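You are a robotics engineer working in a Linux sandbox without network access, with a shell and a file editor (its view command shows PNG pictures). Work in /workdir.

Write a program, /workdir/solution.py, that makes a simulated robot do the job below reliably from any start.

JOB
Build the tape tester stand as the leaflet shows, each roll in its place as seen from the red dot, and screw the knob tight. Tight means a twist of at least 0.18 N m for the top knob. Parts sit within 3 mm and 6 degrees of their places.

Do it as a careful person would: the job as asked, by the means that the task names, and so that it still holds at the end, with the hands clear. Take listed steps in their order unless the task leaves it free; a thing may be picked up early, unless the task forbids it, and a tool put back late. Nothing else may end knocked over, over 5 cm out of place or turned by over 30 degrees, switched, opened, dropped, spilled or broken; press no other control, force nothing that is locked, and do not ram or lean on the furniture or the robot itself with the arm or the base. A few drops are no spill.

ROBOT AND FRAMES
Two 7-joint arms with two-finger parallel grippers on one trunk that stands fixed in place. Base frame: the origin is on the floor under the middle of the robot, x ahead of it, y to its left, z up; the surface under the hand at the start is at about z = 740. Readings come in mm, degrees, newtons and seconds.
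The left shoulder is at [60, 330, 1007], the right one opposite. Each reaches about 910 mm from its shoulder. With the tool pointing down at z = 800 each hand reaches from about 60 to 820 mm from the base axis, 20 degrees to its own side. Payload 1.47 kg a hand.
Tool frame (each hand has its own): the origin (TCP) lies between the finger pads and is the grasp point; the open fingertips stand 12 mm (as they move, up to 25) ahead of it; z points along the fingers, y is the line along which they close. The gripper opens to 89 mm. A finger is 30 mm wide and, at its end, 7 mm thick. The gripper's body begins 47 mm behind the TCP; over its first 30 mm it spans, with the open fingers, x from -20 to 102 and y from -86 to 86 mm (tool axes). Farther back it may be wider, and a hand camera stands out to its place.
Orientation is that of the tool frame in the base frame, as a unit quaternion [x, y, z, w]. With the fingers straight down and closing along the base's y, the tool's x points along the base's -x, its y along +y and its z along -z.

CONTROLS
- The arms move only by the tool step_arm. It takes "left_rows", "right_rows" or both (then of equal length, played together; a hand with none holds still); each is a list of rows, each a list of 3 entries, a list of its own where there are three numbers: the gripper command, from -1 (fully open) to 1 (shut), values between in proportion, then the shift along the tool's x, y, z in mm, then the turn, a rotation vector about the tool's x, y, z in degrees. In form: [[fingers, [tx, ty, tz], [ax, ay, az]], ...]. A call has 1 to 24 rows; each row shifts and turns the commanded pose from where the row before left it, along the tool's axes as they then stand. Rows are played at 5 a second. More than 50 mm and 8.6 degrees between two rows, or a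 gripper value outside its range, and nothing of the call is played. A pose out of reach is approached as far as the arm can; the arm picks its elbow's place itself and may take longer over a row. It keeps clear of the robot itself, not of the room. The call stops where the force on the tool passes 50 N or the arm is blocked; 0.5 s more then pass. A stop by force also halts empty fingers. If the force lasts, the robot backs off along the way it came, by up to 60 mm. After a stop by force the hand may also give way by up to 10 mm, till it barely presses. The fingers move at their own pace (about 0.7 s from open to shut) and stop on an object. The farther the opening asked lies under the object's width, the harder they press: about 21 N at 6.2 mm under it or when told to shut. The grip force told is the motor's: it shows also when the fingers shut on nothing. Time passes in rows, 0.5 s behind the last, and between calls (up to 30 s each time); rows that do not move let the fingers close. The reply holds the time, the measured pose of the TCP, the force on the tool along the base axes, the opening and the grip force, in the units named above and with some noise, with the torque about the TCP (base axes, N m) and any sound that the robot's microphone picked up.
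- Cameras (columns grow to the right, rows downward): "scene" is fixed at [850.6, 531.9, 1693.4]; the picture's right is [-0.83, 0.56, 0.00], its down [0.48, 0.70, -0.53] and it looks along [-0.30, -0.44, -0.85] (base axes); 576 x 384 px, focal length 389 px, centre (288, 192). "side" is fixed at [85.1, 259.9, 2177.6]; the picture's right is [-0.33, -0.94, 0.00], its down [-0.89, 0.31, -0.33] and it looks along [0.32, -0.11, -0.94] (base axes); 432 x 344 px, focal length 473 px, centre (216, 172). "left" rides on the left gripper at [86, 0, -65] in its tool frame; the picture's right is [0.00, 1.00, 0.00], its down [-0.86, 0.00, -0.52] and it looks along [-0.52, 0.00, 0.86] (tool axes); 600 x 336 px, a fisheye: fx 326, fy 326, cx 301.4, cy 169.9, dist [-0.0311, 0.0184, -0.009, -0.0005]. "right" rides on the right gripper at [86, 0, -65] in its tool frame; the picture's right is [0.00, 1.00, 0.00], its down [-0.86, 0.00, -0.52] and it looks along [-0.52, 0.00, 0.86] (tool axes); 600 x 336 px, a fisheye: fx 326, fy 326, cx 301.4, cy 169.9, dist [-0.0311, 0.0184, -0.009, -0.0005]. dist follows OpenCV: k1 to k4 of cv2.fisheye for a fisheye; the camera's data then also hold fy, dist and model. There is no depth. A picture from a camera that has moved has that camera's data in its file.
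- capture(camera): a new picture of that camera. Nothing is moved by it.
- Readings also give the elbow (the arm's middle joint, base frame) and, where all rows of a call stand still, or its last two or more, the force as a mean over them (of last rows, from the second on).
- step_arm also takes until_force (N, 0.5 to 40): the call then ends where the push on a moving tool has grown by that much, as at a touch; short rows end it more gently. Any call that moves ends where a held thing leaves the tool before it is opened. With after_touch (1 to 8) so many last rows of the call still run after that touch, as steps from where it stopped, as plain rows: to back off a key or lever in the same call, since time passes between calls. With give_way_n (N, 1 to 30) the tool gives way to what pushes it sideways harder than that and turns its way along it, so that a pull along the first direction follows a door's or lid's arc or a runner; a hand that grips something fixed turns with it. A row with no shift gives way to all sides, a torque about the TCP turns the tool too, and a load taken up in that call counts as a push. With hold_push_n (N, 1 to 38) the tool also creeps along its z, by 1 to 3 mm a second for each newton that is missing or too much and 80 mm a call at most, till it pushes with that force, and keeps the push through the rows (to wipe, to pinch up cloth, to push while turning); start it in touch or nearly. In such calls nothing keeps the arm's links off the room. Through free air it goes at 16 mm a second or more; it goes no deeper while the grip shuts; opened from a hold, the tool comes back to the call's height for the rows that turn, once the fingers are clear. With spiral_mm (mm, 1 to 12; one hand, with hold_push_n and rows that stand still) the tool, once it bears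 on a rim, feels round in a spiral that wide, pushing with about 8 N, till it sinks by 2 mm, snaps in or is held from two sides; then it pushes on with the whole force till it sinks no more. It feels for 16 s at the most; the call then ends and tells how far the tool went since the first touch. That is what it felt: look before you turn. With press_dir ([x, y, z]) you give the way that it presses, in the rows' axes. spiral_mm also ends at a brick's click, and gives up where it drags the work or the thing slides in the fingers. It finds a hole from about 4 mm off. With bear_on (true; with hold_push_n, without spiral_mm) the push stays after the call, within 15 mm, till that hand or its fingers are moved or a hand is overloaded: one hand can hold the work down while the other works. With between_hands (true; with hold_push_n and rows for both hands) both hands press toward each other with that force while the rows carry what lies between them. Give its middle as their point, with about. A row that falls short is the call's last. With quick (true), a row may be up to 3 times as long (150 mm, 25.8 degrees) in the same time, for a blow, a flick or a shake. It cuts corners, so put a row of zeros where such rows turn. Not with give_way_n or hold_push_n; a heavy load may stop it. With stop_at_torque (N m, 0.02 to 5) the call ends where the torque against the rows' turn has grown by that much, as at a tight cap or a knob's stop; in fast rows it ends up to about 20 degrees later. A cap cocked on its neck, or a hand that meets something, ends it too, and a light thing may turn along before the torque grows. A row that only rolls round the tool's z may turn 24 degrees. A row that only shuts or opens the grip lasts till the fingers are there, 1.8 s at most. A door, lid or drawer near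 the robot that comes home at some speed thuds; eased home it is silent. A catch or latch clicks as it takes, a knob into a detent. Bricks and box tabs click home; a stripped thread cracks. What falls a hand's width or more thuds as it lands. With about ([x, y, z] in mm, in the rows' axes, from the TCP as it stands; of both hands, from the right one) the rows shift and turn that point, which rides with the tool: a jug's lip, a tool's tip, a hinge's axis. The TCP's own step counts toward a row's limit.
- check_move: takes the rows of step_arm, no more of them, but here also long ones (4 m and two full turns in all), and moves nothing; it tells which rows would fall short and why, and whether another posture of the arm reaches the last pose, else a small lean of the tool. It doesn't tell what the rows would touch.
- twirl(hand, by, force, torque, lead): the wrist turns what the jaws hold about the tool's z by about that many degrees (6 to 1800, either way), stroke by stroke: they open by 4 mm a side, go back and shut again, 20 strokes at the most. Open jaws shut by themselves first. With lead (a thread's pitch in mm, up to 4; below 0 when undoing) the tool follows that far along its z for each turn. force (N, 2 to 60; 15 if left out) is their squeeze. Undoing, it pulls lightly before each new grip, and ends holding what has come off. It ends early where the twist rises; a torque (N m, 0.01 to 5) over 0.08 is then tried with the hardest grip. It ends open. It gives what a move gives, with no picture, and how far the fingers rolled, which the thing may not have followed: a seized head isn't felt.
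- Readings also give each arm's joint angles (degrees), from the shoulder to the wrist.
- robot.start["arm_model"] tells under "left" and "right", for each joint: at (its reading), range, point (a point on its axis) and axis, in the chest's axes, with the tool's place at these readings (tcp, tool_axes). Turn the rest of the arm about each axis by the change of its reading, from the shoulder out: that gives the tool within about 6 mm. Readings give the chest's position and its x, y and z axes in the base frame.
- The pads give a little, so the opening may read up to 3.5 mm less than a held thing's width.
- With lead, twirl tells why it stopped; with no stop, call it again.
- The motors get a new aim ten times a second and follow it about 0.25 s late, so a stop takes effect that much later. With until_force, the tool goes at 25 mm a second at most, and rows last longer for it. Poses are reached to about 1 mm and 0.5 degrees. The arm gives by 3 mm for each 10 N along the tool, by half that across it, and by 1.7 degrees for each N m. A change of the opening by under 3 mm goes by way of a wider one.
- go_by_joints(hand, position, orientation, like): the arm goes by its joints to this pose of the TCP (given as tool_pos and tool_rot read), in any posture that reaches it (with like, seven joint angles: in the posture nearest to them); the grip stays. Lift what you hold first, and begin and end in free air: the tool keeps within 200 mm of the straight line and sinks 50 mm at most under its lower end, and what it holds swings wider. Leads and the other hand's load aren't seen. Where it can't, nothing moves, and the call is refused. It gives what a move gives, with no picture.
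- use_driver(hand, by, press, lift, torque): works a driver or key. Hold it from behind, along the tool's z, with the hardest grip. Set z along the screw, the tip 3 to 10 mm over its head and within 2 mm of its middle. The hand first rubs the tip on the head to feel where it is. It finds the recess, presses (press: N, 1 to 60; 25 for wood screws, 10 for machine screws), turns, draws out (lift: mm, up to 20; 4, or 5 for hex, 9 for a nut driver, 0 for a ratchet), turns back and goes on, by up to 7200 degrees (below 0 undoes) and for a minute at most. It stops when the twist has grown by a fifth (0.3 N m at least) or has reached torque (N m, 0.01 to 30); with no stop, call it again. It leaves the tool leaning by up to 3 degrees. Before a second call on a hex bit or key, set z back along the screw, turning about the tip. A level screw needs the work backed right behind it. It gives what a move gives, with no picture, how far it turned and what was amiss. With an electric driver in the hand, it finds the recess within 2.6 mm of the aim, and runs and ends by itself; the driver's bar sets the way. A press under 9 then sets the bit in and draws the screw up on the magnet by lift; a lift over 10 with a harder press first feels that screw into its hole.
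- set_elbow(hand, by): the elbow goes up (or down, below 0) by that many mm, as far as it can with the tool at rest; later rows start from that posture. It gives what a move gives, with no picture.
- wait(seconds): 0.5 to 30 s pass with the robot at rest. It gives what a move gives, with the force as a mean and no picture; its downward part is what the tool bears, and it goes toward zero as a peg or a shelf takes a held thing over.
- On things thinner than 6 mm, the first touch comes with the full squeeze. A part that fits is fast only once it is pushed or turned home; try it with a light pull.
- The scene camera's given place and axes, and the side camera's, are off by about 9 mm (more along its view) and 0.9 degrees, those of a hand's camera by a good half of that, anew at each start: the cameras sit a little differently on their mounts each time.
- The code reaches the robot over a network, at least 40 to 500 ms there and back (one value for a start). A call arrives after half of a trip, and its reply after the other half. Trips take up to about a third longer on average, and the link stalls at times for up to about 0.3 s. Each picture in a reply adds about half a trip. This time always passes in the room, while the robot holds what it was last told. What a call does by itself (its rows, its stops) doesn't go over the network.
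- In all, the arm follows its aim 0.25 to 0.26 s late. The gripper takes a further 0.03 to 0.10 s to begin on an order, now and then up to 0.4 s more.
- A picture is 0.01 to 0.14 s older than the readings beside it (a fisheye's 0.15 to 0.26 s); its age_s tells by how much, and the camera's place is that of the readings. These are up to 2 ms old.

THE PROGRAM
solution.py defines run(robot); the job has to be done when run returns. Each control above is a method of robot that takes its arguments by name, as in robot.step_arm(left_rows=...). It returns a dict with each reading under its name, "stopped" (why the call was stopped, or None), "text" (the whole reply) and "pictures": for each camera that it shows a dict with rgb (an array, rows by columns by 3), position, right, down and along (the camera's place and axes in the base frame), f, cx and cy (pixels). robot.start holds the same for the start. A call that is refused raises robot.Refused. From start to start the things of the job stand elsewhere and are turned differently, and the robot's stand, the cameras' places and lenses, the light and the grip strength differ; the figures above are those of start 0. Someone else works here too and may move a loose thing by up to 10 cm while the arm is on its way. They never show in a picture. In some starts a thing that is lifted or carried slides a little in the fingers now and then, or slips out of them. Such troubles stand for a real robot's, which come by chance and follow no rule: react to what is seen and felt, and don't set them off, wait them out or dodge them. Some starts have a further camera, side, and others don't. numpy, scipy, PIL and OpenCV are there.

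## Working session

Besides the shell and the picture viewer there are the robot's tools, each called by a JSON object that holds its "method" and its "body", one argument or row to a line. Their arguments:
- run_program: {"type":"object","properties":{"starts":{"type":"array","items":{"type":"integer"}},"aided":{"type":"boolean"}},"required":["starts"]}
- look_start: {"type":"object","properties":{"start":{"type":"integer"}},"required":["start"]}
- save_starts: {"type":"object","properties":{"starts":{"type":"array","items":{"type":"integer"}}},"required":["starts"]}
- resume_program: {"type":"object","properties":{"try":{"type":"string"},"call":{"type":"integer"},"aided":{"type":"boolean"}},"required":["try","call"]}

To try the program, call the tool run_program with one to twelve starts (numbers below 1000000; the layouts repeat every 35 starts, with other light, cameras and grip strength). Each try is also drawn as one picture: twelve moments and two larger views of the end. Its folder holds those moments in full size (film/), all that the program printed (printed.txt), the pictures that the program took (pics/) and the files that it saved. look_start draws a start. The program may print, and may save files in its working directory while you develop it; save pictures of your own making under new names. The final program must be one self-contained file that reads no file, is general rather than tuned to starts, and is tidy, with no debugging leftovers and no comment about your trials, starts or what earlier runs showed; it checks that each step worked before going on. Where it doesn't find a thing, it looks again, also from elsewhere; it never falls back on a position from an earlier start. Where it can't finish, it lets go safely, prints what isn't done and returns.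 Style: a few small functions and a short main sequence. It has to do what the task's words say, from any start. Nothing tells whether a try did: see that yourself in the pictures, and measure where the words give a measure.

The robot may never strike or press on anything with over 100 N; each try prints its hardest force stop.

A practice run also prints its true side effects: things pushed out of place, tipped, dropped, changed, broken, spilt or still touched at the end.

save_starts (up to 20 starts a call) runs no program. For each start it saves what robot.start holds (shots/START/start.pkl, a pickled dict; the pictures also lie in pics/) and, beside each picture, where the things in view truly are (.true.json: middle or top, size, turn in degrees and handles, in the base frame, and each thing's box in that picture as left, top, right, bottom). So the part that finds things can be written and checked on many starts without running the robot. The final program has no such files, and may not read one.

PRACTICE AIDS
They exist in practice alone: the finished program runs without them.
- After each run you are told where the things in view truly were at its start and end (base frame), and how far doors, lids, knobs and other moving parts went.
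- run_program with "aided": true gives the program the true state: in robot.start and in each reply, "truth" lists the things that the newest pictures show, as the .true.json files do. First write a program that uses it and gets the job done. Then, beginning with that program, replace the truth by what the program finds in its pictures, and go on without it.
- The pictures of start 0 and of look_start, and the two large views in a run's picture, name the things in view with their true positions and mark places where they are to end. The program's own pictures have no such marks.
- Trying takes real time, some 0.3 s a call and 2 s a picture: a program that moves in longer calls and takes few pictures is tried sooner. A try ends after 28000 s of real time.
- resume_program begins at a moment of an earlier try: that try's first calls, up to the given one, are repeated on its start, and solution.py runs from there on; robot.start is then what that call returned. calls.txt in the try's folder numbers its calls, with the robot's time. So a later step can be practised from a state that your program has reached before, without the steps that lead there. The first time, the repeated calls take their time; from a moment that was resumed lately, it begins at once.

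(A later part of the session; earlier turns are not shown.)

```bash
cd /workdir && cat src/30_fit.py src/40_world.py
```

```text
# --------------------------------------------------------------- measuring
# A thing's place is [x, y, z, tilt about x, tilt about y, yaw] of the middle of its
# base. Its outline has a row for each edge point: the point, the outward direction,
# the colour that grows outward (none: any change), and the range of viewing slopes
# (outward over upward) from which it shows.

ANY, DARK, PALE, WOOD, RED = (0, 0, 0), (0.2, 0.4, 0.4), (-0.3, -0.35, -0.35), (-0.7, 0, 0.7), (-0.7, 0.7, 0)
WHOLE, NEAR, FAR = (-99, 99), (0.08, 99), (-99, 0)


def loop(height, radius, colour, slopes=WHOLE, centre=0.0):
    out = circle(0.0, 1.0, int(10 + 1.6 * radius))
    return np.c_[centre + height * UP + radius * out, out, np.tile([*colour, *slopes], (len(out), 1))]


def square(height, width, colour):
    out = np.repeat(circle(0.0, 1.0, 4), 6, 0)
    along = np.tile(np.linspace(-0.35, 0.35, 6), 4)[:, None] * np.cross(UP, out)
    return np.c_[height * UP + width * (out / 2 + along), out, np.tile([*colour, *WHOLE], (len(out), 1))]


def slot(tier, index):
    """The middle of a hole's mouth, in the frame of the foot (tier 0) or the shelf (tier 1)."""
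    rho, height = ((50.8, 24.0), (43.75, 15.0))[tier]
    return rho * heading(45.0 + 90.0 * index) + height * UP


def peg_outline(centre=0.0):
    return np.vstack([loop(36.5, 12.7, DARK, FAR, centre), loop(38, 11.1, PALE, NEAR, centre)])


def roll_outline(centre=0.0):
    return np.vstack([loop(20.2, 13.8, DARK, WHOLE, centre), loop(20.2, 16.2, PALE, WHOLE, centre),
                      loop(20.2, 21.55, ANY, WHOLE, centre)])


RIMS = loop(24, 77.9, WOOD), loop(15, 69.1, WOOD)


def deck_outline(tier, pegs=(), rolls=()):
    """The foot or the shelf, with the pegs and rolls that are on it."""
    edges = [RIMS[tier]] + [loop(24, 7, RED, WHOLE, 64 * heading(0.0))] * (tier == 0)
    for index in range(4):
        mouth = slot(tier, index)
        edges.append(roll_outline(mouth) if index in rolls else
                     peg_outline(mouth - 10 * UP) if index in pegs else loop(0, 13.4, DARK, WHOLE, mouth))
    return np.vstack(edges)


OUTLINES = {
    "foot": deck_outline(0),
    "shelf": np.vstack([deck_outline(1), square(51, 12.7, DARK)]),
    "peg": peg_outline(),
    "roll": np.vstack([roll_outline(), loop(0, 21.5, ANY, NEAR)]),
    "knob": np.vstack([loop(26.1, 12, ANY), loop(20, 15.8, ANY, (-0.6, 0)), loop(9.5, 15.5, ANY, (0.08, 0.6))]),
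}


def attitude(place):
    tilt = Rotation.from_rotvec(place[..., 3:6] * [1, 1, 0], degrees=True)
    return (tilt * Rotation.from_rotvec(place[..., 5:6] * UP, degrees=True)).as_matrix()


def placed(points, place):
    return points @ np.swapaxes(attitude(place), -1, -2) + place[..., None, :3]


def in_sight(view, outline, place):
    """The outline's rows that face the camera inside the picture, and their normals there."""
    points, out = placed(outline[:, :3], place), outline[:, 3:6] @ attitude(place).T
    pixels = view.project(points)
    tangent = view.project(points + np.cross(attitude(place)[:, 2], out)) - pixels
    normals = unit(tangent[:, ::-1] * [1, -1])
    normals *= np.sign(dot(normals, view.project(points + out) - pixels))[:, None]
    slope = dot(out, view.eye - points) / ((view.eye - points) @ attitude(place)[:, 2])
    shown = (outline[:, 9] < slope) & (slope < outline[:, 10])
    shown &= ((pixels > 4) & (pixels < np.array(view.rgb.shape[1::-1]) - 5)).all(1)
    return outline[shown], normals[shown]


def contrast(change, outline):
    colour = outline[:, 6:9]
    return np.where(colour.any(1), dot(change, colour), 0.6 * norm(change))


def edges_near(view, outline, place, reach):
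    """Look along the outline's normals for edges. Gives the distance to them as a function of the place."""
    outline, normals = in_sight(view, outline, place)
    pixels = view.project(placed(outline[:, :3], place))
    steps = np.arange(-reach - 2, reach + 2.01, 0.25)
    rgb = view.read(view.rgb, pixels + steps[:, None, None] * normals)
    slope = contrast(4 * gaussian_filter1d(rgb, 2.5, axis=0, order=1), outline)[7:-7]
    best, each = slope[1:-1].argmax(0) + 1, np.arange(len(pixels))
    before, peak, after = (slope[best + k, each] for k in (-1, 0, 1))
    found = (peak >= np.maximum(before, after)) & (peak > 0.008 + 0.02 * rgb.mean((0, 2)))
    shift = steps[7 + best] + 0.125 * (before - after) / np.minimum(before - 2 * peak + after, -1e-9)
    points, normals, edges = outline[found, :3], normals[found], (pixels + shift[:, None] * normals)[found]
    return lambda at: dot(view.project(placed(points, at)) - edges, normals), len(outline)


def rough_fit(view, outline, guess, freedom):
    """Try many places round the guess and keep the one with the most contrast along the outline."""
    outline, normals = in_sight(view, outline, guess)
    random, best = np.random.default_rng(0), guess
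    for scale, width in ((1.0, 3.0), (0.4, 2.0), (0.15, 1.5)):
        places = best + scale * random.normal(size=(600, len(freedom))) @ freedom
        pixels = view.project(placed(outline[:, :3], places))
        outer, inner = (np.log(view.read(view.rgb, pixels + s * width * normals) + 0.12) for s in (1, -1))
        best = places[np.clip(contrast(outer - inner, outline), -0.1, 0.35).mean(1).argmax()]
    return best


def fit(view, outline, guess, freedom):
    """The place that matches the picture, and the share of the outline that it finds there.

    Each row of freedom is a way in which the place may be off, by about that much."""
    if len(in_sight(view, outline, guess)[0]) < 12:
        return guess, 0.0
    place = rough_fit(view, outline, guess, freedom)
    amounts = np.linalg.lstsq(freedom.T, place - guess, rcond=None)[0]
    slack = np.clip(230 / norm(view.eye - guess[:3]), 1, 1.6)
    for reach in (3.0, 2.0, 1.5):
        distance, count = edges_near(view, outline, place, reach * slack)
        amounts = least_squares(lambda u: np.r_[np.arcsinh(distance(guess + u @ freedom) / (0.4 * slack)), u], amounts,
                                loss="soft_l1").x
        place = guess + amounts @ freedom
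    return place, (abs(distance(place)) < 0.9 * slack).sum() / count


def freedom(sideways, up=0.0, tilt=0.0, yaw=0.0):
    spread = np.array([sideways, sideways, up, tilt, tilt, yaw])
    return np.diag(spread)[spread > 0]


def dot_side(views, places):
    """The direction of the red dot from the foot's middle."""
    redness = 0.0
    for view, place in zip(views, places):
        rgb = view.read(view.rgb, view.project(circle(place[:3] + 24 * UP, 64.0, 180)[None]))[0]
        redness += np.log((rgb[:, 0] + 0.1) / (rgb[:, 1] + 0.1))
    return 2.0 * gaussian_filter1d(redness, 2, mode="wrap").argmax()


def hole_phase(view, centre):
    """The shelf's yaw, from the four dark holes."""
    light = view.read(view.rgb[..., 0], view.project(circle(centre + 15 * UP, 43.75, 180)[None]))[0]
    return -np.degrees(np.angle(np.fft.rfft(light)[4])) / 4


def solve_mount(views, places, mount):
    """The camera's mount and the foot's place that agree best with all the views."""
    distances = [edges_near(view, OUTLINES["foot"], place, 1.5)[0] for view, place in zip(views, places)]

    def misfit(unknown):
        for view in views:
            view.set_mount(unknown[:6])
        place = np.array([*unknown[6:8], TABLE, 0, 0, unknown[8]])
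        return np.concatenate([distance(place) for distance in distances] + [(unknown[:6] - mount) / [20, 20, 20, 2, 2, 2]])

    start = least_squares(misfit, np.r_[mount, places[0][[0, 1, 5]]]).x
    best = least_squares(misfit, start, loss="cauchy", f_scale=0.3)
    return best.x[:6], np.array([*best.x[6:8], TABLE, 0, 0, best.x[8]]), np.median(abs(misfit(best.x)))


# --------------------------------------------------------------- the table

@dataclass(frozen=True)
class Kind:
    width: float      # where the fingers take it
    height: float
    radius: float
    tips: tuple       # heights of the fingertips over its base, the best first
    travel: float     # how far it goes down from the first touch to its seat


KINDS = {"peg": Kind(26, 38, 13, (16,), 10), "roll": Kind(43, 20, 21.5, (5, 10, 14), 28),
         "shelf": Kind(29, 51, 69, (26,), 61), "knob": Kind(31, 26, 16, (7, 13), 10)}
# Hue and saturation of the tapes, and each tier's rolls anticlockwise from the red dot.
TAPES = {"red": (3, 0.56), "orange": (29, 0.6), "yellow": (48, 0.57), "green": (102, 0.36),
         "teal": (181, 0.42), "blue": (224, 0.43), "purple": (275, 0.42), "pink": (342, 0.24)}
TIERS = (("yellow", "green", "blue", "red"), ("orange", "teal", "purple", "pink"))
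SHELF_SEAT, STUD_TOP = 94.0, 155.0


@dataclass(eq=False)
class Part:
    kind: str
    place: np.ndarray
    name: str


@dataclass
class Stand:
    """What is built so far. The decks are the places of the foot and, later, the shelf."""
    decks: list
    pegs: tuple = field(default_factory=lambda: ([], []))
    rolls: tuple = field(default_factory=lambda: ([], []))

    def outline(self):
        tier = len(self.decks) - 1
        return deck_outline(tier, self.pegs[tier], self.rolls[tier])

    def move_to(self, place):
        shift = place - self.decks[-1]
        self.decks = [deck + shift * [1, 1, 0, 0, 0, 1] for deck in self.decks[:-1]] + [place]

    def seat(self, kind, index):
        """The place where a part belongs."""
        deck = self.decks[-1]
        if kind in ("shelf", "knob"):
            return deck + [0, 0, SHELF_SEAT if kind == "shelf" else KINDS["shelf"].height, 0, 0, 0]
        mouth = placed(slot(len(self.decks) - 1, index)[None], deck)[0]
        return np.r_[mouth - (10 * UP if kind == "peg" else 0), 0, 0, 0]

    def blocks(self):
        foot = self.decks[0]
        rows = [column(foot, r, h) for r, h in ((78, 24), (13, SHELF_SEAT), (9, 141), (5, STUD_TOP))]
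        rows += [column(shelf, r, h) for shelf in self.decks[1:] for r, h in ((69, 15), (15, 51))]
        for tier, deck in enumerate(self.decks):
            mouths = placed(np.array([slot(tier, index) for index in range(4)]), deck)
            rows += [column(mouths[index], 13, 28) for index in self.pegs[tier]]
            rows += [column(mouths[index], 21.5, 20) for index in self.rolls[tier]]
        return rows


def column(base, radius, height):
    return wall(base, base, radius, base[2] + height)


def wall(start, end, radius, top):
    """Everything under top and within radius of a line on the table is blocked."""
    return [*start[:2], *end[:2], radius, top]


@dataclass
class World:
    stand: Stand
    wanted: list
    loose: list = field(default_factory=list)
    trays: list = field(default_factory=list)
    leaflet: np.ndarray = None
    back: float = 0.0         # the way in which the leaflet leans
    right_wall: float = -460.0

    def behind_leaflet(self, points):
        return dot((points - self.leaflet) * [1, 1, 0], heading(self.back))

    def tray_depth(self, point):
        """How far inside a tray the point lies; below 0 if outside."""
        return max([cv2.pointPolygonTest(tray.astype(np.float32), point[:2].tolist(), True) for tray in self.trays],
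                   default=-1000)

    def blocks(self, without=None):
        back, left = heading(self.back), heading(self.back + 90)
        rows = self.stand.blocks()
        for part in self.loose:
            if part is not without and part.kind == "shelf":
                rows += [column(part.place, 69, 15), column(part.place, 15, 51)]
            elif part is not without:
                rows.append(column(part.place, KINDS[part.kind].radius, KINDS[part.kind].height))
        rows += [wall(tray[k - 1], tray[k], 6, TABLE + 11) for tray in self.trays for k in range(4)]
        rows += [wall(self.leaflet + d * back - 215 * left, self.leaflet + d * back + 215 * left, 8, TABLE + 1.8 * d + 12)
                 for d in range(5, 160, 10)]
        rows.append(wall(self.leaflet + 285 * back - 900 * left, self.leaflet + 285 * back + 900 * left, 100, 3000))
        rows.append(wall((0, self.right_wall - 100), (1200, self.right_wall - 100), 100, 3000))
        return np.array(rows)


def best_view(views, point):
    def merit(view):
        rim = view.project(circle(point + 20 * UP, 25.0, 12)[None])
        return view.read(view.clear, rim).min() + unit(view.eye - point)[2]
    return max(views, key=merit)


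def measure(view, kind, place, spread=3.0):
    return fit(view, OUTLINES[kind], place, freedom(spread, yaw=spread * (kind == "shelf")))


def name_rolls(views, rolls, names):
    """Give each roll the wanted colour that it is most like."""
    def chroma(hue, saturation):
        return saturation * heading(float(hue))

    seen = []
    for roll in rolls:
        view = best_view(views, roll.place[:3])
        tape = np.median(view.read(view.rgb, view.project(circle(roll.place[:3] + 20 * UP, 19.0, 24)[None])), 1)
        seen.append(chroma(*cv2.cvtColor(tape[None], cv2.COLOR_RGB2HSV)[0, 0, :2]))
    cost = norm(np.reshape(seen, (-1, 1, 3)) - np.reshape([chroma(*TAPES[name]) for name in names], (-1, 3))) ** 2
    pairs = zip(*linear_sum_assignment(cost))
    return [Part("roll", rolls[i].place, names[j]) for i, j in pairs if cost[i, j] < 0.3 ** 2]


def find_parts(world, views, cells, like):
    """Fill in the trays and the loose parts that are still wanted."""
    behind, beside = world.behind_leaflet(cells), dot(cells - world.leaflet, heading(world.back + 90))
    free = (behind < 150) & ((behind < -8) | (abs(beside) > 218)) & (norm(cells - world.stand.decks[0][:3]) > 86)
    shelves = peaks(cells, like["shelf"] * free, 0.65, 100)[:"shelf" in world.wanted]
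    for centre in shelves:
        free &= norm(cells - centre) > 76
    world.trays = find_trays(cells, like["tray"] * free)
    world.loose = []
    for kind, least in (("shelf", 0), ("peg", 0.7), ("roll", 0.4), ("knob", 0.4)):
        found = []
        for centre in shelves if kind == "shelf" else peaks(cells, like[kind] * free, least, 24)[:14]:
            view = best_view(views, centre)
            floor = TABLE + 4 * (world.tray_depth(centre) > 0)
            place, share = measure(view, kind, np.r_[centre[:2], floor, 0, 0, hole_phase(view, centre)])
            if share > 0.55:
                found.append(Part(kind, place, kind))
                free &= norm((cells - place[:3])[..., :2]) > KINDS[kind].radius + 10
        colours = [name for name in world.wanted if name in TAPES]
        world.loose += name_rolls(views, found, colours) if kind == "roll" else found[:world.wanted.count(kind)]
    world.right_wall = min([world.right_wall] + [part.place[1] - 120 for part in world.loose])


def scan(view, outline, guess, span=120):
    """The level shift of a round outline that gives the most contrast."""
    outline, normals = in_sight(view, outline, guess)
    steps = np.arange(-span, span + 1, 3.0)
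    shifts = np.stack(np.meshgrid(steps, steps, [0.0]), -1).reshape(-1, 1, 3)
    pixels = view.project(placed(outline[:, :3], guess) + shifts)
    outer, inner = (np.log(view.read(view.rgb, pixels + s * 3 * normals) + 0.12) for s in (1, -1))
    return guess + np.r_[shifts[np.clip(contrast(outer - inner, outline), -0.1, 0.35).sum(1).argmax(), 0], 0, 0, 0]


def find_stand(view, stand, least=0.4):
    """Measure the stand where it was, else search round there. Gives how far it has moved."""
    before, tier, outline = stand.decks[-1], len(stand.decks) - 1, stand.outline()
    place, share = fit(view, outline, before, freedom(1.5, yaw=1.5))
    if share < least:
        rim = RIMS[tier]
        centre = fit(view, rim, scan(view, rim, before), freedom(3))[0]
        tries = [fit(view, outline, centre + [0, 0, 0, 0, 0, turn], freedom(1.5, yaw=4)) for turn in range(-40, 41, 10)]
        place, share = max(tries, key=lambda t: t[1])
    if share < least:
        raise Trouble("the stand is not in sight")
    stand.move_to(place)
    return norm(place[:2] - before[:2]) + abs(place[5] - before[5])
```

```bash
cd /workdir && cat src/50_plan.py src/60_hand.py
```

```text
# ---------------------------------------------------------------- planning

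LEANS = (-15.0, 0.0, 12.0, 25.0, 35.0, 43.0, 50.0)
YAWS = np.arange(0.0, 360.0, 10.0)
CRUISE = 985.0
PULLS = (0, 30, -30, 60, -60, 90, 120, 150, 180, 210, 240)
PARKED = {"left": np.array([350.0, 600, 1100, 0, 0]), "right": np.array([380.0, -330, 1150, 0, 0])}


@dataclass
class Hold:
    """How a part sits in the hand: its base in the tool frame, the lean at which it is upright, its yaw there."""
    kind: str
    offset: np.ndarray
    lean: float
    twist: float = 0.0

    def pose(self, base, yaw):
        """The hand's pose, or poses, with the part's base there."""
        pose = np.stack(np.broadcast_arrays(0.0, 0.0, 0.0, yaw, self.lean), -1)
        pose[..., :3] = base[:3] - tool_axes(pose) @ self.offset
        return pose

    def place(self, pose):
        return np.r_[pose[:3] + tool_axes(pose) @ self.offset, 0, 0, pose[3] + self.twist]

    def balls(self):
        rim = circle(11 * UP, KINDS[self.kind].radius - 9, 16) @ tool_axes(np.array([0, 0, 0, 0, self.lean]))
        return np.c_[self.offset + rim, np.full(16, 11)]


def finger_length(opening):
    return np.interp(opening, [26, 45, 65, 89], [25, 23.5, 20, 12])


def planned_hold(kind, lean, tips):
    """The hold whose lowest fingertip corner is so far over the part's base."""
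    x, slant = np.clip(-lean / 3, -11, 11), np.radians(lean)
    rise = tips + (15 - abs(x)) * abs(np.sin(slant))
    return Hold(kind, np.array([x - rise * np.sin(slant), 0, finger_length(KINDS[kind].width) + rise * np.cos(slant)]), lean)


def hand_balls(opening, shut_to):
    """Balls (x, y, z, radius) in the tool frame that fill the hand, with the fingers at two openings."""
    balls = [(-44, 0, -92, 19), (-44, 0, -110, 19), (87, 0, -77, 18), (99, 0, -84, 19), (62, 0, -108, 15),
             (0, 0, -170, 42), (0, 0, -210, 46), (0, 0, -250, 52)]
    balls += [(x, y, -62, 17) for x in (-4, 12) for y in (-38, -13, 13, 38)]
    balls += [(x, y, z, 23) for x in (-15, 15) for y in (-32, 0, 32) for z in (-95, -132)]
    for width in (opening, shut_to):
        tip = finger_length(width)
        for s in (1, -1):
            balls += [(x, s * (width / 2 + 4), tip - 3.5, 4) for x in (-12, -6, 0, 6, 12)]
            balls += [(x, s * (width / 2 + 7), tip - z, 8) for x in (-8, 8) for z in (17, 30, 43)]
            balls += [(0, s * (width / 2 + y), tip - z, 13) for y, z in ((22, 52), (36, 72))]
    return np.array(balls, float)


def clearance(side, poses, balls, blocks):
    """The least gap between the hand and anything else, the other hand included."""
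    other = PARKED["left" if side == "right" else "right"]
    blocks = np.vstack([blocks, wall(other - 300 * np.eye(5)[0], other + 60 * np.eye(5)[0], 100, 3000)])
    points = poses[..., None, :3] + balls[:, :3] @ np.swapaxes(tool_axes(poses), -1, -2)
    gap = points[..., 2] - TABLE
    for block in blocks:
        line, off = block[2:4] - block[:2], points[..., :2] - block[:2]
        off = off - np.clip(off @ line / (line @ line + 1e-9), 0, 1)[..., None] * line
        gap = np.minimum(gap, np.hypot(np.maximum(norm(off) - block[4], 0), np.maximum(points[..., 2] - block[5], 0)))
    return (gap - balls[:, 3]).min(-1)


def comfortable(side, pose):
    return posture(side, pose)[1] & (abs(turn_of(side, pose)) < 156)


def turn_of(side, pose):
    """The hand's yaw as counted from the direction of the arm."""
    return wrap(pose[..., 3] - bearing(pose[..., :3] - shoulder(side)))


def shifted(pose, up=0.0, ahead=0.0, left=0.0):
    moved = np.array(pose)
    moved[..., :3] += up * UP + ahead * heading(pose[..., 3]) + left * heading(pose[..., 3] + 90)
    return moved


def way_up(world, side, pose, balls, blocks):
    """A pose at cruising height, in front of the leaflet, with a free straight way from this one."""
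    inward = unit((shoulder(side) - pose[:3]) * [1, 1, 0])
    tops = np.array([np.r_[pose[:2] + pull * inward[:2], max(CRUISE, pose[2]), pose[3:]] for pull in PULLS])
    gaps = clearance(side, np.linspace(pose, tops, 12)[1:], balls, blocks).min(0)
    possible = (world.behind_leaflet(tops[:, :3]) < 0) & posture(side, tops)[1]
    return tops[np.argmax(np.minimum(gaps, 0) + 100 * possible)]


def discomfort(side, poses, balls, blocks, rise):
    """The cost of working at each of these poses, coming from rise above it."""
    gap = clearance(side, poses, balls, blocks)
    possible = (gap > 1) & comfortable(side, poses) & comfortable(side, shifted(poses, rise))
    return np.where(possible, 30 / np.maximum(gap, 1) + (turn_of(side, poses) / 90) ** 2, np.inf)


def placing_costs(side, hold, seat, yaws, blocks):
    width = KINDS[hold.kind].width
    return discomfort(side, hold.pose(seat, yaws), hand_balls(width + 10, width), blocks, KINDS[hold.kind].travel + 20)


def plans(world, part, seat, busy):
    """All ways to take the part and put it straight on its seat (if given), the best first."""
    kind, blocks, ways = KINDS[part.kind], world.blocks(part), []
    leans = (0.0,) if part.kind == "knob" and seat is not None else LEANS
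    for side, lean, tips in product(SIGN, leans, kind.tips):
        hold = planned_hold(part.kind, lean, tips)
        poses = hold.pose(part.place, YAWS)
        if not posture(side, poses)[1].any():
            continue
        cost = discomfort(side, poses, hand_balls(kind.width + 18, kind.width), blocks, 45)
        if seat is not None and part.kind == "shelf":
            cost += np.tile(placing_costs(side, hold, seat, YAWS + seat[5] - part.place[5], blocks).reshape(4, 9).min(0), 4)
        elif seat is not None:
            cost += placing_costs(side, hold, seat, YAWS, blocks).min()
        cost += ((lean - 22) / 18) ** 2 + (tips - kind.tips[0]) + 2 * (side != busy)
        ways += [(cost[k], side, hold, poses[k]) for k in np.argsort(cost)[:3] if cost[k] < np.inf]
    return sorted(ways, key=lambda way: way[0])


def placing_yaw(world, side, hold, seat):
    yaws = seat[5] - hold.twist + np.arange(0.0, 360.0, 90.0) if hold.kind == "shelf" else YAWS
    cost = placing_costs(side, hold, seat, yaws, world.blocks())
    if cost.min() == np.inf:
        raise Trouble(f"the {hold.kind} can't be placed as it is held")
    return yaws[cost.argmin()]


def free_spot(world, side, hold):
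    """The hand's pose for setting its part down on bare table, where it is easy to take up again."""
    blocks, foot = world.blocks(), world.stand.decks[0][:3]
    spots = np.stack(np.meshgrid(np.arange(360.0, 640, 20), np.arange(-360.0, 420, 20), [TABLE]), -1).reshape(-1, 3)
    line, off = blocks[:, 2:4] - blocks[:, :2], spots[:, None, :2] - blocks[:, :2]
    off -= np.clip(dot(off, line) / (dot(line, line) + 1e-9), 0, 1)[..., None] * line
    room = (norm(off) - blocks[:, 4]).min(1) - KINDS[hold.kind].radius
    merit = np.minimum(room, 70) - 0.1 * norm(spots - foot) - 0.1 * abs(spots[:, 0] - 420)
    for k in np.argsort(-merit):
        if room[k] > 12 and world.tray_depth(spots[k]) < 0:
            cost = placing_costs(side, hold, spots[k], YAWS, blocks)
            if cost.min() < np.inf:
                return hold.pose(spots[k], YAWS[cost.argmin()])
    raise Trouble(f"there is no room to set the {hold.kind} down")


# ------------------------------------------------------------------ moving

class Hand:
    """One arm. Its aim is the commanded pose and its pose the measured one."""

    def __init__(self, robot, side):
        self.robot, self.side = robot, side
        self.opening, self.hold, self.mount, self.grey = 89.0, None, None, None
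        self.note(robot.start)
        self.aim = self.pose.copy()

    def note(self, reply):
        yaw, pitch, _ = Rotation.from_quat(reply[f"{self.side}_tool_rot"]).as_euler("ZYX", degrees=True)
        self.pose = np.r_[reply[f"{self.side}_tool_pos"], yaw, -pitch]
        self.width, self.reply = reply[f"{self.side}_width"], reply

    def call(self, control, **arguments):
        try:
            self.note(getattr(self.robot, control)(**arguments))
        except self.robot.Refused as refusal:
            raise Trouble(f"{control} was refused: {refusal}")
        if self.reply["stopped"]:
            self.aim = self.pose.copy()
        if self.hold and abs(self.width - KINDS[self.hold.kind].width) > 12:
            kind, self.hold = self.hold.kind, None
            raise Trouble(f"the {kind} has left the fingers")
        return not self.reply["stopped"]

    def play(self, poses, **options):
        """Go through these poses, one a row. Tells whether the call ran to its end."""
        rows, last = [], self.aim
        for pose in poses:
            axes = tool_axes(last)
            turn = Rotation.from_matrix(axes.T @ tool_axes(pose)).as_rotvec(degrees=True)
            rows.append([1 - 2 * self.opening / 89, ((pose - last)[:3] @ axes).tolist(), turn.tolist()])
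            last = pose
        self.aim = np.array(last)
        return self.call("step_arm", **{f"{self.side}_rows": rows}, **options)

    def glide(self, goal, step=20.0, **options):
        """Go in a straight line. Tells whether the hand got there without touching anything."""
        goal = np.r_[goal[:3], self.aim[3] + wrap(goal[3] - self.aim[3]), goal[4]]
        count = int(max(norm((goal - self.aim)[:3]) / step, norm((goal - self.aim)[3:]) / 4)) + 1
        poses = np.linspace(self.aim, goal, count + 1)[1:]
        if not all(self.play(poses[k:k + 24], **options) for k in range(0, count, 24)):
            return False
        if norm((self.pose - goal)[:3]) > 6:
            self.aim = self.pose.copy()
            raise Trouble("the arm fell short")
        return True

    def creep(self, goal, step=8.0):
        if not self.glide(goal, step, until_force=4):
            raise Trouble("the hand met something on its way")

    def grip(self, opening):
        self.opening = opening
        self.play([self.aim])

    def jump(self, pose):
        if not self.call("go_by_joints", hand=self.side, position=pose[:3].tolist(), like=posture(self.side, pose)[0].tolist(),
                         orientation=Rotation.from_matrix(tool_axes(pose)).as_quat().tolist()):
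            raise Trouble("the arm was stopped on its way")
        self.aim = np.array(pose)

    def cruise(self, goal):
        """Cross high over the table in short hops, with the wrist turning the way that it can."""
        ends = [np.r_[pose[:3], turn_of(self.side, pose), pose[4]] for pose in (self.aim, goal)]
        count = int(np.ceil(max(abs(ends[1] - ends[0]) / [300, 300, 300, 70, 40]) - 0.002))
        for pose in np.linspace(*ends, count + 1)[1:-1]:
            pose[3] += bearing(pose[:3] - shoulder(self.side))
            choices = np.array([[*pose[:4], pose[4] + change] for change in (0, -10, 10, -20, 20, -30, -40)])
            for choice in choices[posture(self.side, choices)[1]][:1]:
                self.jump(choice)
        if count:
            self.jump(goal)

    def way_up(self, world, pose):
        width = self.width if self.hold else self.opening
        balls = np.vstack([hand_balls(width, width)] + ([self.hold.balls()] if self.hold else []))
        return way_up(world, self.side, pose, balls, world.blocks())

    def rise(self, world):
        if self.aim[2] < CRUISE - 2 and not self.glide(self.way_up(world, self.aim)):
            raise Trouble("the hand met something on its way up")

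    def travel(self, world, goal):
        """Go up, across and carefully down to the goal; a goal up high may be drawn in to be within reach."""
        top = self.way_up(world, goal)
        self.rise(world)
        self.cruise(top)
        if goal[2] < CRUISE:
            self.creep(goal)

    def look(self):
        self.call("wait", seconds=0.5)
        picture = self.robot.capture(camera=self.side)["pictures"][self.side]
        if self.mount is None:
            self.mount = np.r_[stated_axes(picture) @ (picture["position"] - self.pose[:3]), 0, 0, 0]
            self.grey = table_grey(picture)
        return View(picture, self.pose[:3], self.mount, self.grey)


def engage(hands, world, side):
    """Park the other hand and give this one."""
    for hand in hands.values():
        if hand.side != side:
            hand.rise(world)
            hand.cruise(PARKED[hand.side])
    return hands.get(side)
```

```bash
cd /workdir && cat src/70_job.py src/80_run.py src/90_dev.py
```

```text
# ------------------------------------------------------- looking the table over

CELLS = grid([280, -660], [990, 660])
# Turn from the arm's direction, lean, height, and the shift ahead and to the left of the post.
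CALIBRATION = ((145, -10, CRUISE, 20, 0), (70, 0, CRUISE, 20, 0), (0, 25, 915, -55, 125), (0, 35, 835, -85, 0),
               (0, 25, 915, -55, -125), (-70, 0, CRUISE, 20, 0))


def survey(hands, round_=0):
    """Pictures of the whole table, by side; each round takes them from somewhat other places."""
    views = {side: [] for side in hands}
    across = {"left": (290, 190, 390)[round_ % 3], "right": (-250, -320, -150)[round_ % 3]}
    for x, lean in ((480, 15), (610, 22), (745, 27)):
        for side in ("left", "right") if round_ % 3 == 2 else ("right", "left"):
            hands[side].jump(np.array([x, across[side], 1105.0, 0, lean]))
        for side, hand in hands.items():
            views[side].append(hand.look())
    return views


def calibrate(hand, world):
    """Find the camera's true mount, and the foot's place, from several views of the foot."""
    foot, views, places = world.stand.decks[0], [], []
    for turn, lean, height, ahead, left in CALIBRATION:
        yaw = bearing(foot[:3] - shoulder(hand.side)) + turn
        pose = shifted(np.r_[foot[:2], height, yaw, lean], 0, ahead, left)
        if height == CRUISE or comfortable(hand.side, pose):
            hand.travel(world, pose)
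            views.append(hand.look())
            place, share = fit(views[-1], RIMS[0], foot, freedom(6, 7))
            if share < 0.5:
                raise Trouble("the foot is not where it was")
            places.append(place)
    yaw = dot_side(views, places)
    places = [fit(view, OUTLINES["foot"], np.r_[place[:5], yaw], freedom(1, 2, 1, 3))[0] for view, place in zip(views, places)]
    mount, foot, misfit = solve_mount(views, places, hand.mount)
    if misfit > 0.3:
        raise Trouble("the views of the foot disagree")
    hand.mount = mount
    world.stand.move_to(foot)


def get_ready(hands, wanted, round_):
    views = survey(hands, round_)
    like = likeness(views["left"] + views["right"], CELLS)
    sureness, leaflet, back = find_leaflet(CELLS, like["edge"])
    feet = peaks(CELLS, like["foot"] * (CELLS[..., 0] < leaflet[0]), 0.68, 200)
    if not feet or sureness < 0.6:
        raise Trouble("the foot or the leaflet is not in sight")
    world = World(Stand([np.r_[feet[0], 0, 0, 0]]), wanted, leaflet=leaflet, back=back)
    for side in ("right", "left"):
        calibrate(engage(hands, world, side), world)
        for view in views[side]:
            view.set_mount(hands[side].mount)
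    take_stock(world, views["left"] + views["right"])
    return world


def take_stock(world, views):
    like = likeness(views, CELLS)
    sureness, leaflet, back = find_leaflet(CELLS, like["edge"])
    if sureness > 0.6:
        world.leaflet, world.back = leaflet, back
    find_parts(world, views, CELLS, like)


def look_again(hands, world, round_):
    for hand in hands.values():
        hand.rise(world)
        hand.grip(89)
    views = sum(survey(hands, round_).values(), [])
    find_stand(best_view(views, world.stand.decks[-1][:3]), world.stand)
    take_stock(world, views)


# ------------------------------------------------------- taking and placing

def sight(hand, part):
    place, share = measure(hand.look(), part.kind, part.place)
    if share < 0.45:
        raise Trouble(f"the {part.name} is not where it was")
    part.place = place


def pick(hand, world, part, hold, yaw):
    """Look at the part from just above and again between the fingers, then shut them on it and lift it."""
    width = KINDS[part.kind].width
    hand.rise(world)
    hand.grip(width + 18)
    hand.travel(world, shifted(hold.pose(part.place, yaw), 45))
    sight(hand, part)
    grasp = hold.pose(part.place, yaw)
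    if clearance(hand.side, grasp, hand_balls(width + 18, width), world.blocks(part)) < -1:
        raise Trouble(f"there is no room for the fingers at the {part.name}")
    hand.creep(shifted(grasp, 40))
    hand.creep(grasp, 5)
    sight(hand, part)
    offset = (part.place - np.r_[hand.pose[:3], 0, 0, 0])[:3] @ tool_axes(hand.pose)
    if norm(offset - hold.offset) > 4:
        raise Trouble(f"the {part.name} has shifted")
    hand.grip(0)
    if abs(hand.width - width) > 3:
        hand.grip(width + 18)
        raise Trouble(f"the fingers did not get the {part.name}")
    hand.hold = Hold(part.kind, offset * [1, 0, 1], hold.lean, part.place[5] - yaw)
    world.loose.remove(part)
    hand.glide(shifted(hand.aim, 45), 10)


def check_hold(hand, view):
    """Measure how the part sits in the fingers. Gives how far it has slid."""
    hold, guess = hand.hold, hand.hold.place(hand.pose)
    ahead, left = heading(hand.pose[3]), heading(hand.pose[3] + 90)
    ways = np.array([[*ahead, 0, 0, 0], [*left, 0, 0, 0], [*UP, 0, 0, 0], [0, 0, 0, *-left], [0, 0, 0, *UP]])
    count = 4 + (hold.kind == "shelf")
    firm, slid = (fit(view, OUTLINES[hold.kind], guess, (np.c_[spread] * ways)[:count])
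                  for spread in ([0.3, 0.1, 0.5, 0.5, 0.5], [3, 0.3, 4, 6, 1]))
    place, share = slid if slid[1] > firm[1] + 0.12 else firm
    if share < 0.3:
        raise Trouble(f"the {hold.kind} sits askew in the fingers")
    offset = (place[:3] - hand.pose[:3]) @ tool_axes(hand.pose)
    tilt = dot(place[3:6], -left)
    hand.hold = Hold(hold.kind, offset, hand.pose[4] - tilt if abs(tilt) > 1.5 else hold.lean, place[5] - hand.pose[3])
    return norm(offset - hold.offset) + abs(hand.hold.lean - hold.lean)


def let_go(hand):
    kind, hand.hold = KINDS[hand.hold.kind], None
    hand.grip(kind.width + 10)
    hand.glide(shifted(hand.aim, 35), 8)


def set_down(hand, world):
    """Stand the part in the hand on a free piece of table."""
    pose = free_spot(world, hand.side, hand.hold)
    hand.travel(world, shifted(pose, 30))
    hand.glide(shifted(pose, -4), 3, until_force=3)
    place = hand.hold.place(hand.pose)
    place[2] = TABLE
    let_go(hand)
    return place


def fetch(hands, world, name, index):
    """Take up a part of that name so that it can go to its seat, by way of the table if need be."""
    for _ in range(3):
        busy = max(hands, key=lambda side: norm((hands[side].aim - PARKED[side])[:3]))
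        parts = [part for part in world.loose if part.name == name]
        if not parts:
            raise Trouble(f"no {name} is in sight")
        for seat in (world.stand.seat(parts[0].kind, index), None):
            ways = [(*way, part) for part in parts for way in plans(world, part, seat, busy)]
            if ways:
                break
        else:
            raise Trouble(f"no hand can get at the {name}")
        _, side, hold, pose, part = min(ways, key=lambda way: way[0])
        hand = engage(hands, world, side)
        pick(hand, world, part, hold, pose[3])
        if seat is not None:
            return hand
        world.loose.append(Part(part.kind, set_down(hand, world), name))
    raise Trouble(f"the {name} can't be taken so that it fits")


def lookout(hand, stand, yaw, lean):
    """A high pose from which the camera sees the stand past whatever the hand holds."""
    deck = stand.decks[-1]
    pose = np.r_[deck[:2], CRUISE, yaw, lean]
    eye = tool_axes(pose) @ [86, 0, -65]
    back = dot(eye, heading(yaw)) - (CRUISE + eye[2] - deck[2] - 20) * np.tan(np.radians(24 - lean))
    aside = 175 if hand.hold and hand.hold.kind == "shelf" else 0
    choices = [shifted(pose, 0, -np.clip(back, -80, 140), s * aside) for s in (1, -1)]
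    return min(choices, key=lambda p: norm(p[:3] - shoulder(hand.side)) + 1000 * (not comfortable(hand.side, p)))


def line_up(hand, world, index):
    """Bring the part to just over its seat, measuring both as it goes. Gives the seat."""
    stand, kind = world.stand, hand.hold.kind
    for _ in range(4):
        yaw = placing_yaw(world, hand.side, hand.hold, stand.seat(kind, index))
        hand.travel(world, lookout(hand, stand, yaw, hand.hold.lean))
        view = hand.look()
        if check_hold(hand, view) + find_stand(view, stand) < 5:
            break
    seat = stand.seat(kind, index)
    if kind == "shelf":
        yaw += wrap(4 * (seat[5] - hand.hold.twist - yaw)) / 4
    if kind == "roll":
        peg, share = fit(view, OUTLINES["peg"], seat - [0, 0, 10, 0, 0, 0], freedom(0.3))
        seat[:2] = peg[:2] if share > 0.5 else seat[:2]
    gap = KINDS[kind].travel + 7
    hand.travel(world, shifted(hand.hold.pose(seat, yaw), gap))
    view = hand.look()
    check_hold(hand, view)
    if kind != "shelf" and fit(view, stand.outline(), stand.decks[-1], freedom(0.4, yaw=0.4))[1] < 0.2:
        raise Trouble("the stand is not where it was")
    hand.creep(shifted(hand.hold.pose(seat, yaw), gap - 2))
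    return seat


def push_home(hand, seat):
    """Lower the part to its seat, feeling round for the way in if it catches. Tells whether it is home."""
    home = hand.hold.pose(seat, 0.0)[2]
    for attempt in range(4):
        if attempt == 2:
            hand.play([hand.aim] * 3, hold_push_n=8, spiral_mm=2.5, press_dir=(-UP @ tool_axes(hand.aim)).tolist())
            hand.aim = hand.pose.copy()
        hand.glide(np.r_[hand.aim[:2], home - 4, hand.aim[3:]], 2, until_force=6)
        if hand.pose[2] - home < 2.5:
            return True
    return False


def insert(hand, world, index):
    kind = hand.hold.kind
    for _ in range(3):
        seat = line_up(hand, world, index)
        if push_home(hand, seat):
            return
        hand.glide(shifted(hand.hold.pose(np.r_[hand.hold.place(hand.pose)[:2], seat[2]], hand.aim[3]), KINDS[kind].travel + 12), 4)
    raise Trouble(f"the {kind} does not go in")


def seat_part(hand, world, index):
    """Put the part in, let go of it, and see that it is there."""
    stand, kind, tier = world.stand, hand.hold.kind, len(world.stand.decks) - 1
    insert(hand, world, index)
    place = np.r_[hand.hold.place(hand.pose)[:2], stand.seat(kind, index)[2:]]
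    let_go(hand)
    place, share = fit(hand.look(), OUTLINES[kind], place, freedom(1, 1, yaw=2 * (kind == "shelf")))
    if share < 0.35:
        raise Trouble(f"the {kind} is not seen in its place")
    if kind == "shelf":
        stand.decks.append(place)
    else:
        (stand.pegs if kind == "peg" else stand.rolls)[tier].append(index)


def screw_knob(hand, world):
    seat = line_up(hand, world, 0)
    hand.glide(shifted(hand.hold.pose(seat, hand.aim[3]), -4), 2, until_force=4)
    hand.look()
    hand.hold = None
    for _ in range(2):
        hand.call("twirl", hand=hand.side, by=1080, force=15, torque=0.25, lead=1.25)
        hand.look()
    hand.aim = hand.pose.copy()
    hand.opening = 50
    hand.glide(shifted(hand.aim, 35), 8)
    hand.look()


# ----------------------------------------------------------------- the job

def tier_steps(tier):
    return [("peg", index) for index in range(4)] + [(name, index) for index, name in enumerate(TIERS[tier])]


STEPS = tier_steps(0) + [("shelf", 0)] + tier_steps(1) + [("knob", 0)]


def persist(action, tries):
    """Run the action, which is told the number of its round, till it works."""
    for round_ in range(tries):
        try:
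            return action(round_)
        except Trouble as trouble:
            print(f"trouble: {trouble}")
    raise Trouble("it did not work out")


def free_hands(hands, world):
    for hand in hands.values():
        if hand.hold:
            set_down(hand, world)


def do_step(hands, world, name, index, round_):
    if round_:
        free_hands(hands, world)
        look_again(hands, world, round_ - 1)
    hand = fetch(hands, world, name, index)
    if name == "knob":
        screw_knob(hand, world)
    else:
        seat_part(hand, world, index)
    world.wanted.remove(name)


def run(robot):
    hands = {side: Hand(robot, side) for side in SIGN}
    wanted, world = [name for name, _ in STEPS], None
    try:
        world = persist(partial(get_ready, hands, wanted), 4)
        for name, index in STEPS:
            persist(partial(do_step, hands, world, name, index), 7)
        print("The stand is built and the knob is tight.")
    except Trouble:
        print("Not done:", ", ".join(wanted))
    if world:
        with suppress(Trouble):
            free_hands(hands, world)
            engage(hands, world, None)


# ---- development logging (not part of the final program)
import pickle as _pk, sys as _sys, time as _time, traceback as _tb
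np.set_printoptions(suppress=True, precision=2, linewidth=220)
_LOG = open("log.txt", "w"); _V = []; _N = [0]; _ST = {}
def _log(*a): print(*a, file=_LOG, flush=True)
def _wrap(name, show, owner=None):
    f = getattr(owner, name) if owner else globals()[name]
    def g(*a, **k):
        r = f(*a, **k); show(r, *a, **k); return r
    setattr(owner, name, g) if owner else globals().__setitem__(name, g)
_call = Hand.call
def _c(self, control, **a):
    _N[0] += 1; aim = self.aim.copy()
    try: return _call(self, control, **a)
    finally:
        r = self.reply; s = self.side; e = self.pose - aim; e[3] = wrap(e[3]); e *= control != "go_by_joints"
        o = {k: v for k, v in a.items() if k not in (s + "_rows", "hand", "position", "like", "orientation", "press_dir", "seconds")}
        extra = [l for l in r.get("text", "").split("\n") if l and not l.startswith(("left_", "right_", "chest", "time", "stopped", "truth")) and "joints allow a turn" not in l]
        _log(f"#{_N[0]} {r['time_s']} {s[0]} {control[:4]} {o or ''} at {self.pose.round(1)} e {e[:3].round(1)} w {self.width} F {r[s+'_force']}" + (f" T {r[s+'_torque']}" if control == "twirl" or "stop_at_torque" in a else ""), ("TOUCH" if "changed by as much" in (r["stopped"] or "") else (r["stopped"] or "")[:300]), str(extra)[:400] if extra else "")
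Hand.call = _c
def _look(v, hand):
    _N[0] += 1; v.n = len(_V)
    _V.append(dict(pic=v.picture, tcp=v.tcp, mount=hand.mount, grey=hand.grey, side=hand.side, pose=hand.pose, call=_N[0], fits=[], hold=hand.hold and vars(hand.hold)))
_wrap("look", _look, Hand)
def _fit(r, view, outline, guess, free):
    who = _sys._getframe(2).f_code.co_name; who = _sys._getframe(3).f_code.co_name if who in ("measure", "<genexpr>") else who
    _V[view.n]["fits"].append(dict(who=who, outline=outline.astype(np.float32), guess=guess.copy(), free=free, place=r[0].copy(), share=r[1]))
    if who != "find_parts": _log(f"   fit v{view.n} {who} {r[0].round(1)} d {r[0] - guess} q {r[1]:.2f}")
_wrap("fit", _fit)
_wrap("solve_mount", lambda r, *a: _log("   mount", *r))
_wrap("take_stock", lambda r, w, v: _log("STOCK", w.leaflet, w.back, [(p.name, *p.place[:3].round().astype(int).tolist()) for p in w.loose]))
_wrap("find_stand", lambda r, *a: r > 3 and _log("MOVED stand", r))
_wrap("check_hold", lambda r, h, v: r > 2 and _log("SLID", r, h.hold))
_ds = do_step
def do_step(hands, world, name, index, round_):
    _log(f"STEP {name} {index} round {round_} call {_N[0]}"); _ST[_N[0]] = _pk.dumps(dict(
        hands={s: {k: (vars(v) if isinstance(v, Hold) else v) for k, v in vars(h).items() if k not in ("robot", "reply")} for s, h in hands.items()},
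        stand=vars(world.stand), loose=[vars(p) for p in world.loose], world={k: v for k, v in vars(world).items() if k not in ("stand", "loose")}, step=(name, index)))
    _ds(hands, world, name, index, round_)
_ti = Trouble.__init__
def _t(self, *a): _log("TROUBLE", *a); _ti(self, *a)
Trouble.__init__ = _t
_run = run
def run(robot):
    t = _time.time()
    try: _run(robot)
    except BaseException: _log(_tb.format_exc()); print(_tb.format_exc()[-700:])
    _log("END real", round(_time.time() - t), "cpu", round(_time.process_time()))
    _pk.dump(_V, open("views.pkl", "wb")); _pk.dump(_ST, open("states.pkl", "wb"))
```

```bash
cd /workdir; for f in dev/build.sh dev/resume.sh dev/base.py dev/ed.py dev/lg.sh dev/test_ik.py dev/t_plan.py; do echo "--- $f"; cat $f; done; ls runs; nproc; free -g
```

```text
--- dev/build.sh
#!/bin/bash
# build.sh [dev [extra files]] : concatenates src into solution.py
cd /workdir
cat src/[0-8]*.py > solution.py
if [ "$1" = dev ]; then shift; cat src/90_dev.py "$@" >> solution.py; fi
python -m py_compile solution.py && wc -l solution.py
--- dev/resume.sh
#!/bin/bash
# resume.sh RUN CALL [extra files]: builds a dev solution.py that goes on from the saved state at that call
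cd /workdir
python - "$1" "$2" <<'P'
import sys,glob,pickle,base64
st=pickle.load(open(glob.glob(f'/workdir/runs/{sys.argv[1]}*/states.pkl')[0],'rb'))
call=int(sys.argv[2])
open('/tmp/res.py','w').write(f'''
import base64
_S = _pk.loads(base64.b64decode({base64.b64encode(st[call])!r})); _N[0] = {call}
STEPS = STEPS[len(STEPS) - len(_S["world"]["wanted"]):]
def get_ready(hands, wanted, round_):
    for s, h in hands.items():
        vars(h).update(_S["hands"][s]); h.hold = h.hold and Hold(**h.hold)
    return World(**{{**_S["world"], "wanted": wanted}}, stand=Stand(**_S["stand"]), loose=[Part(**p) for p in _S["loose"]])
''')
P
shift; shift
dev/build.sh dev /tmp/res.py "$@"
--- dev/base.py
import sys,time,pickle,glob; sys.path.insert(0,'/workdir/dev')
for f in sorted(glob.glob('/workdir/src/[0-8]*.py')): exec(compile(open(f).read(),f,'exec'))
from mont import *
np.set_printoptions(suppress=True,precision=2,linewidth=200)
def draw(view,items,zoom=3,box=None):
    im=cv2.resize(np.ascontiguousarray(view.picture['rgb']),None,fx=zoom,fy=zoom,interpolation=cv2.INTER_CUBIC)
    allp=[]
    for o,p in items:
        o,_=in_sight(view,o,p)
        px=view.project(placed(o[:,:3],p));allp.append(px)
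        for u in px: cv2.circle(im,tuple(np.round((u+.5)*zoom-.5).astype(int)),1,(0,255,255),-1)
    if box:
        c=np.clip(np.vstack(allp).mean(0),box,[600-box,336-box]).astype(int)
        im=im[(c[1]-box)*zoom:(c[1]+box)*zoom,(c[0]-box)*zoom:(c[0]+box)*zoom]
    return im
def mk(s,m,grey): return View(s['pic'],np.array(s['r'][s['side']+'_tool_pos']),m,grey)
def m0(s): return np.r_[stated_axes(s['pic'])@(s['pic']['position']-s['r'][s['side']+'_tool_pos']),0,0,0]
def views(run):
    V=pickle.load(open(glob.glob(f'/workdir/runs/{run}*/views.pkl')[0] if '/' not in run else run+'/views.pkl','rb'))
    return V
def vw(d): return View(d['pic'],d['tcp'],d['mount'],d['grey'])
def gamma(im,g=0.55): return (255*(im/255.)**g).astype(np.uint8)
def save(name,ims,cols):
    h=max(i.shape[0] for i in ims);w=max(i.shape[1] for i in ims)
    rows=-(-len(ims)//cols);out=np.zeros((rows*h,cols*w,3),np.uint8)
    for k,i in enumerate(ims): out[k//cols*h:k//cols*h+i.shape[0],k%cols*w:k%cols*w+i.shape[1]]=i
    cv2.imwrite('/workdir/view/'+name+'.png',out[...,::-1])
def label(im,t):
    im=np.ascontiguousarray(im);cv2.putText(im,str(t),(3,14),0,0.45,(0,0,0),3);cv2.putText(im,str(t),(3,14),0,0.45,(255,255,0),1);return im
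def draw_fit(d,f,zoom=4,box=45,place=None,outline=None,g=0.6):
    v=vw(d);o=f['outline'].astype(float) if outline is None else outline;p=f['place'] if place is None else place
    im=gamma(cv2.resize(np.ascontiguousarray(v.picture['rgb']),None,fx=zoom,fy=zoom,interpolation=cv2.INTER_CUBIC),g)
    oo,_=in_sight(v,o,p);px=v.project(placed(oo[:,:3],p))
    for u in px: cv2.circle(im,tuple(np.round((u+.5)*zoom-.5).astype(int)),1,(0,255,255),-1)
    if box:
        c=np.clip(px.mean(0) if len(px) else np.array([300,168]),box,[600-box,336-box]).astype(int)
        im=im[(c[1]-box)*zoom:(c[1]+box)*zoom,(c[0]-box)*zoom:(c[0]+box)*zoom]
    return im
--- dev/ed.py
def sub(f,a,b):
    f='/workdir/src/'+f; s=open(f).read(); assert s.count(a)==1,(f,s.count(a),a); open(f,'w').write(s.replace(a,b))
--- dev/lg.sh
#!/bin/bash
# lg.sh RUN FROM TO : compact view of log lines
f=$(ls -d /workdir/runs/$1*/log.txt | head -1)
sed -n "$2,$3p" $f | cut -c1-${4:-220}
--- dev/test_ik.py
import sys;sys.path.insert(0,'dev')
from mont import load
exec(open('src/10_head.py').read())
M=load(0)['arm_model']
def fk(side,q):
    m=M[side];p=np.array(m['tcp']);A=np.array(m['tool_axes']).T
    for k in range(6,-1,-1):
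        R=Rotation.from_rotvec(np.array(m['axis'][k])*np.radians(q[k]-m['at'][k])).as_matrix();o=np.array(m['point'][k])
        p=o+R@(p-o);A=R@A
    return p+[0,0,1007],A
rng=np.random.default_rng(0)
for side in SIGN:
    P=rng.uniform([330,-300,770,-180,-25],[900,300,1100,180,55],(3000,5));J,ok=posture(side,P);e=[]
    for p,j in zip(P[ok],J[ok]):
        t,A=fk(side,j);e.append((norm(t-p[:3]),np.degrees(Rotation.from_matrix(A.T@tool_axes(p)).magnitude())))
    print(side,ok.mean(),np.percentile(e,[50,95,100],axis=0).round(2).tolist(),J[ok].min(0).round(),J[ok].max(0).round())
--- dev/t_plan.py
exec(open('/workdir/dev/base.py').read())
M=pickle.load(open('dev/M008.pkl','rb'))
for n in (1,2,6,12):
    S=pickle.load(open(f'runs/008_start{n}/shots.pkl','rb'))
    V=[mk(s,*M[n,s['side']][:2]) for s in S[:4]];t=time.time()
    cells=grid([280,-640],[990,640]);L=likeness(V,cells)
    w=World(Stand([M[n,'left'][2]]),['peg']*8+list(TAPES)+['shelf','knob'])
    _,w.leaflet,w.back=find_leaflet(cells,L['edge'])
    find_parts(w,V,cells,L);print(n,time.time()-t,len(w.loose))
    for p in w.loose:
        d=min([(np.hypot(*(np.array(t['centre'])-p.place[:3])[:2]),t['foot_top_z'][0]) for t in truth(n) if p.name in t['name']]+[(99,0)])
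        t=time.time();W=plans(w,p,w.stand.seat(p.kind,0),'left')
        print('  ',p.name,p.place[:3],np.round(d,1),[(round(c,1),s,h.lean,q[3]) for c,s,h,q in W[:1]],round(time.time()-t,1))
003_start0
004_start0
005_start0
006_start0
007_start0
008_start1
008_start12
008_start2
008_start6
009_start1
010_start1
011_start1
012_start1
013_start1
014_start1
015_start1
016_start1
2
               total        used        free      shared  buff/cache   available
Mem:               3           0           3           0           0           3
Swap:              0           0           0
```

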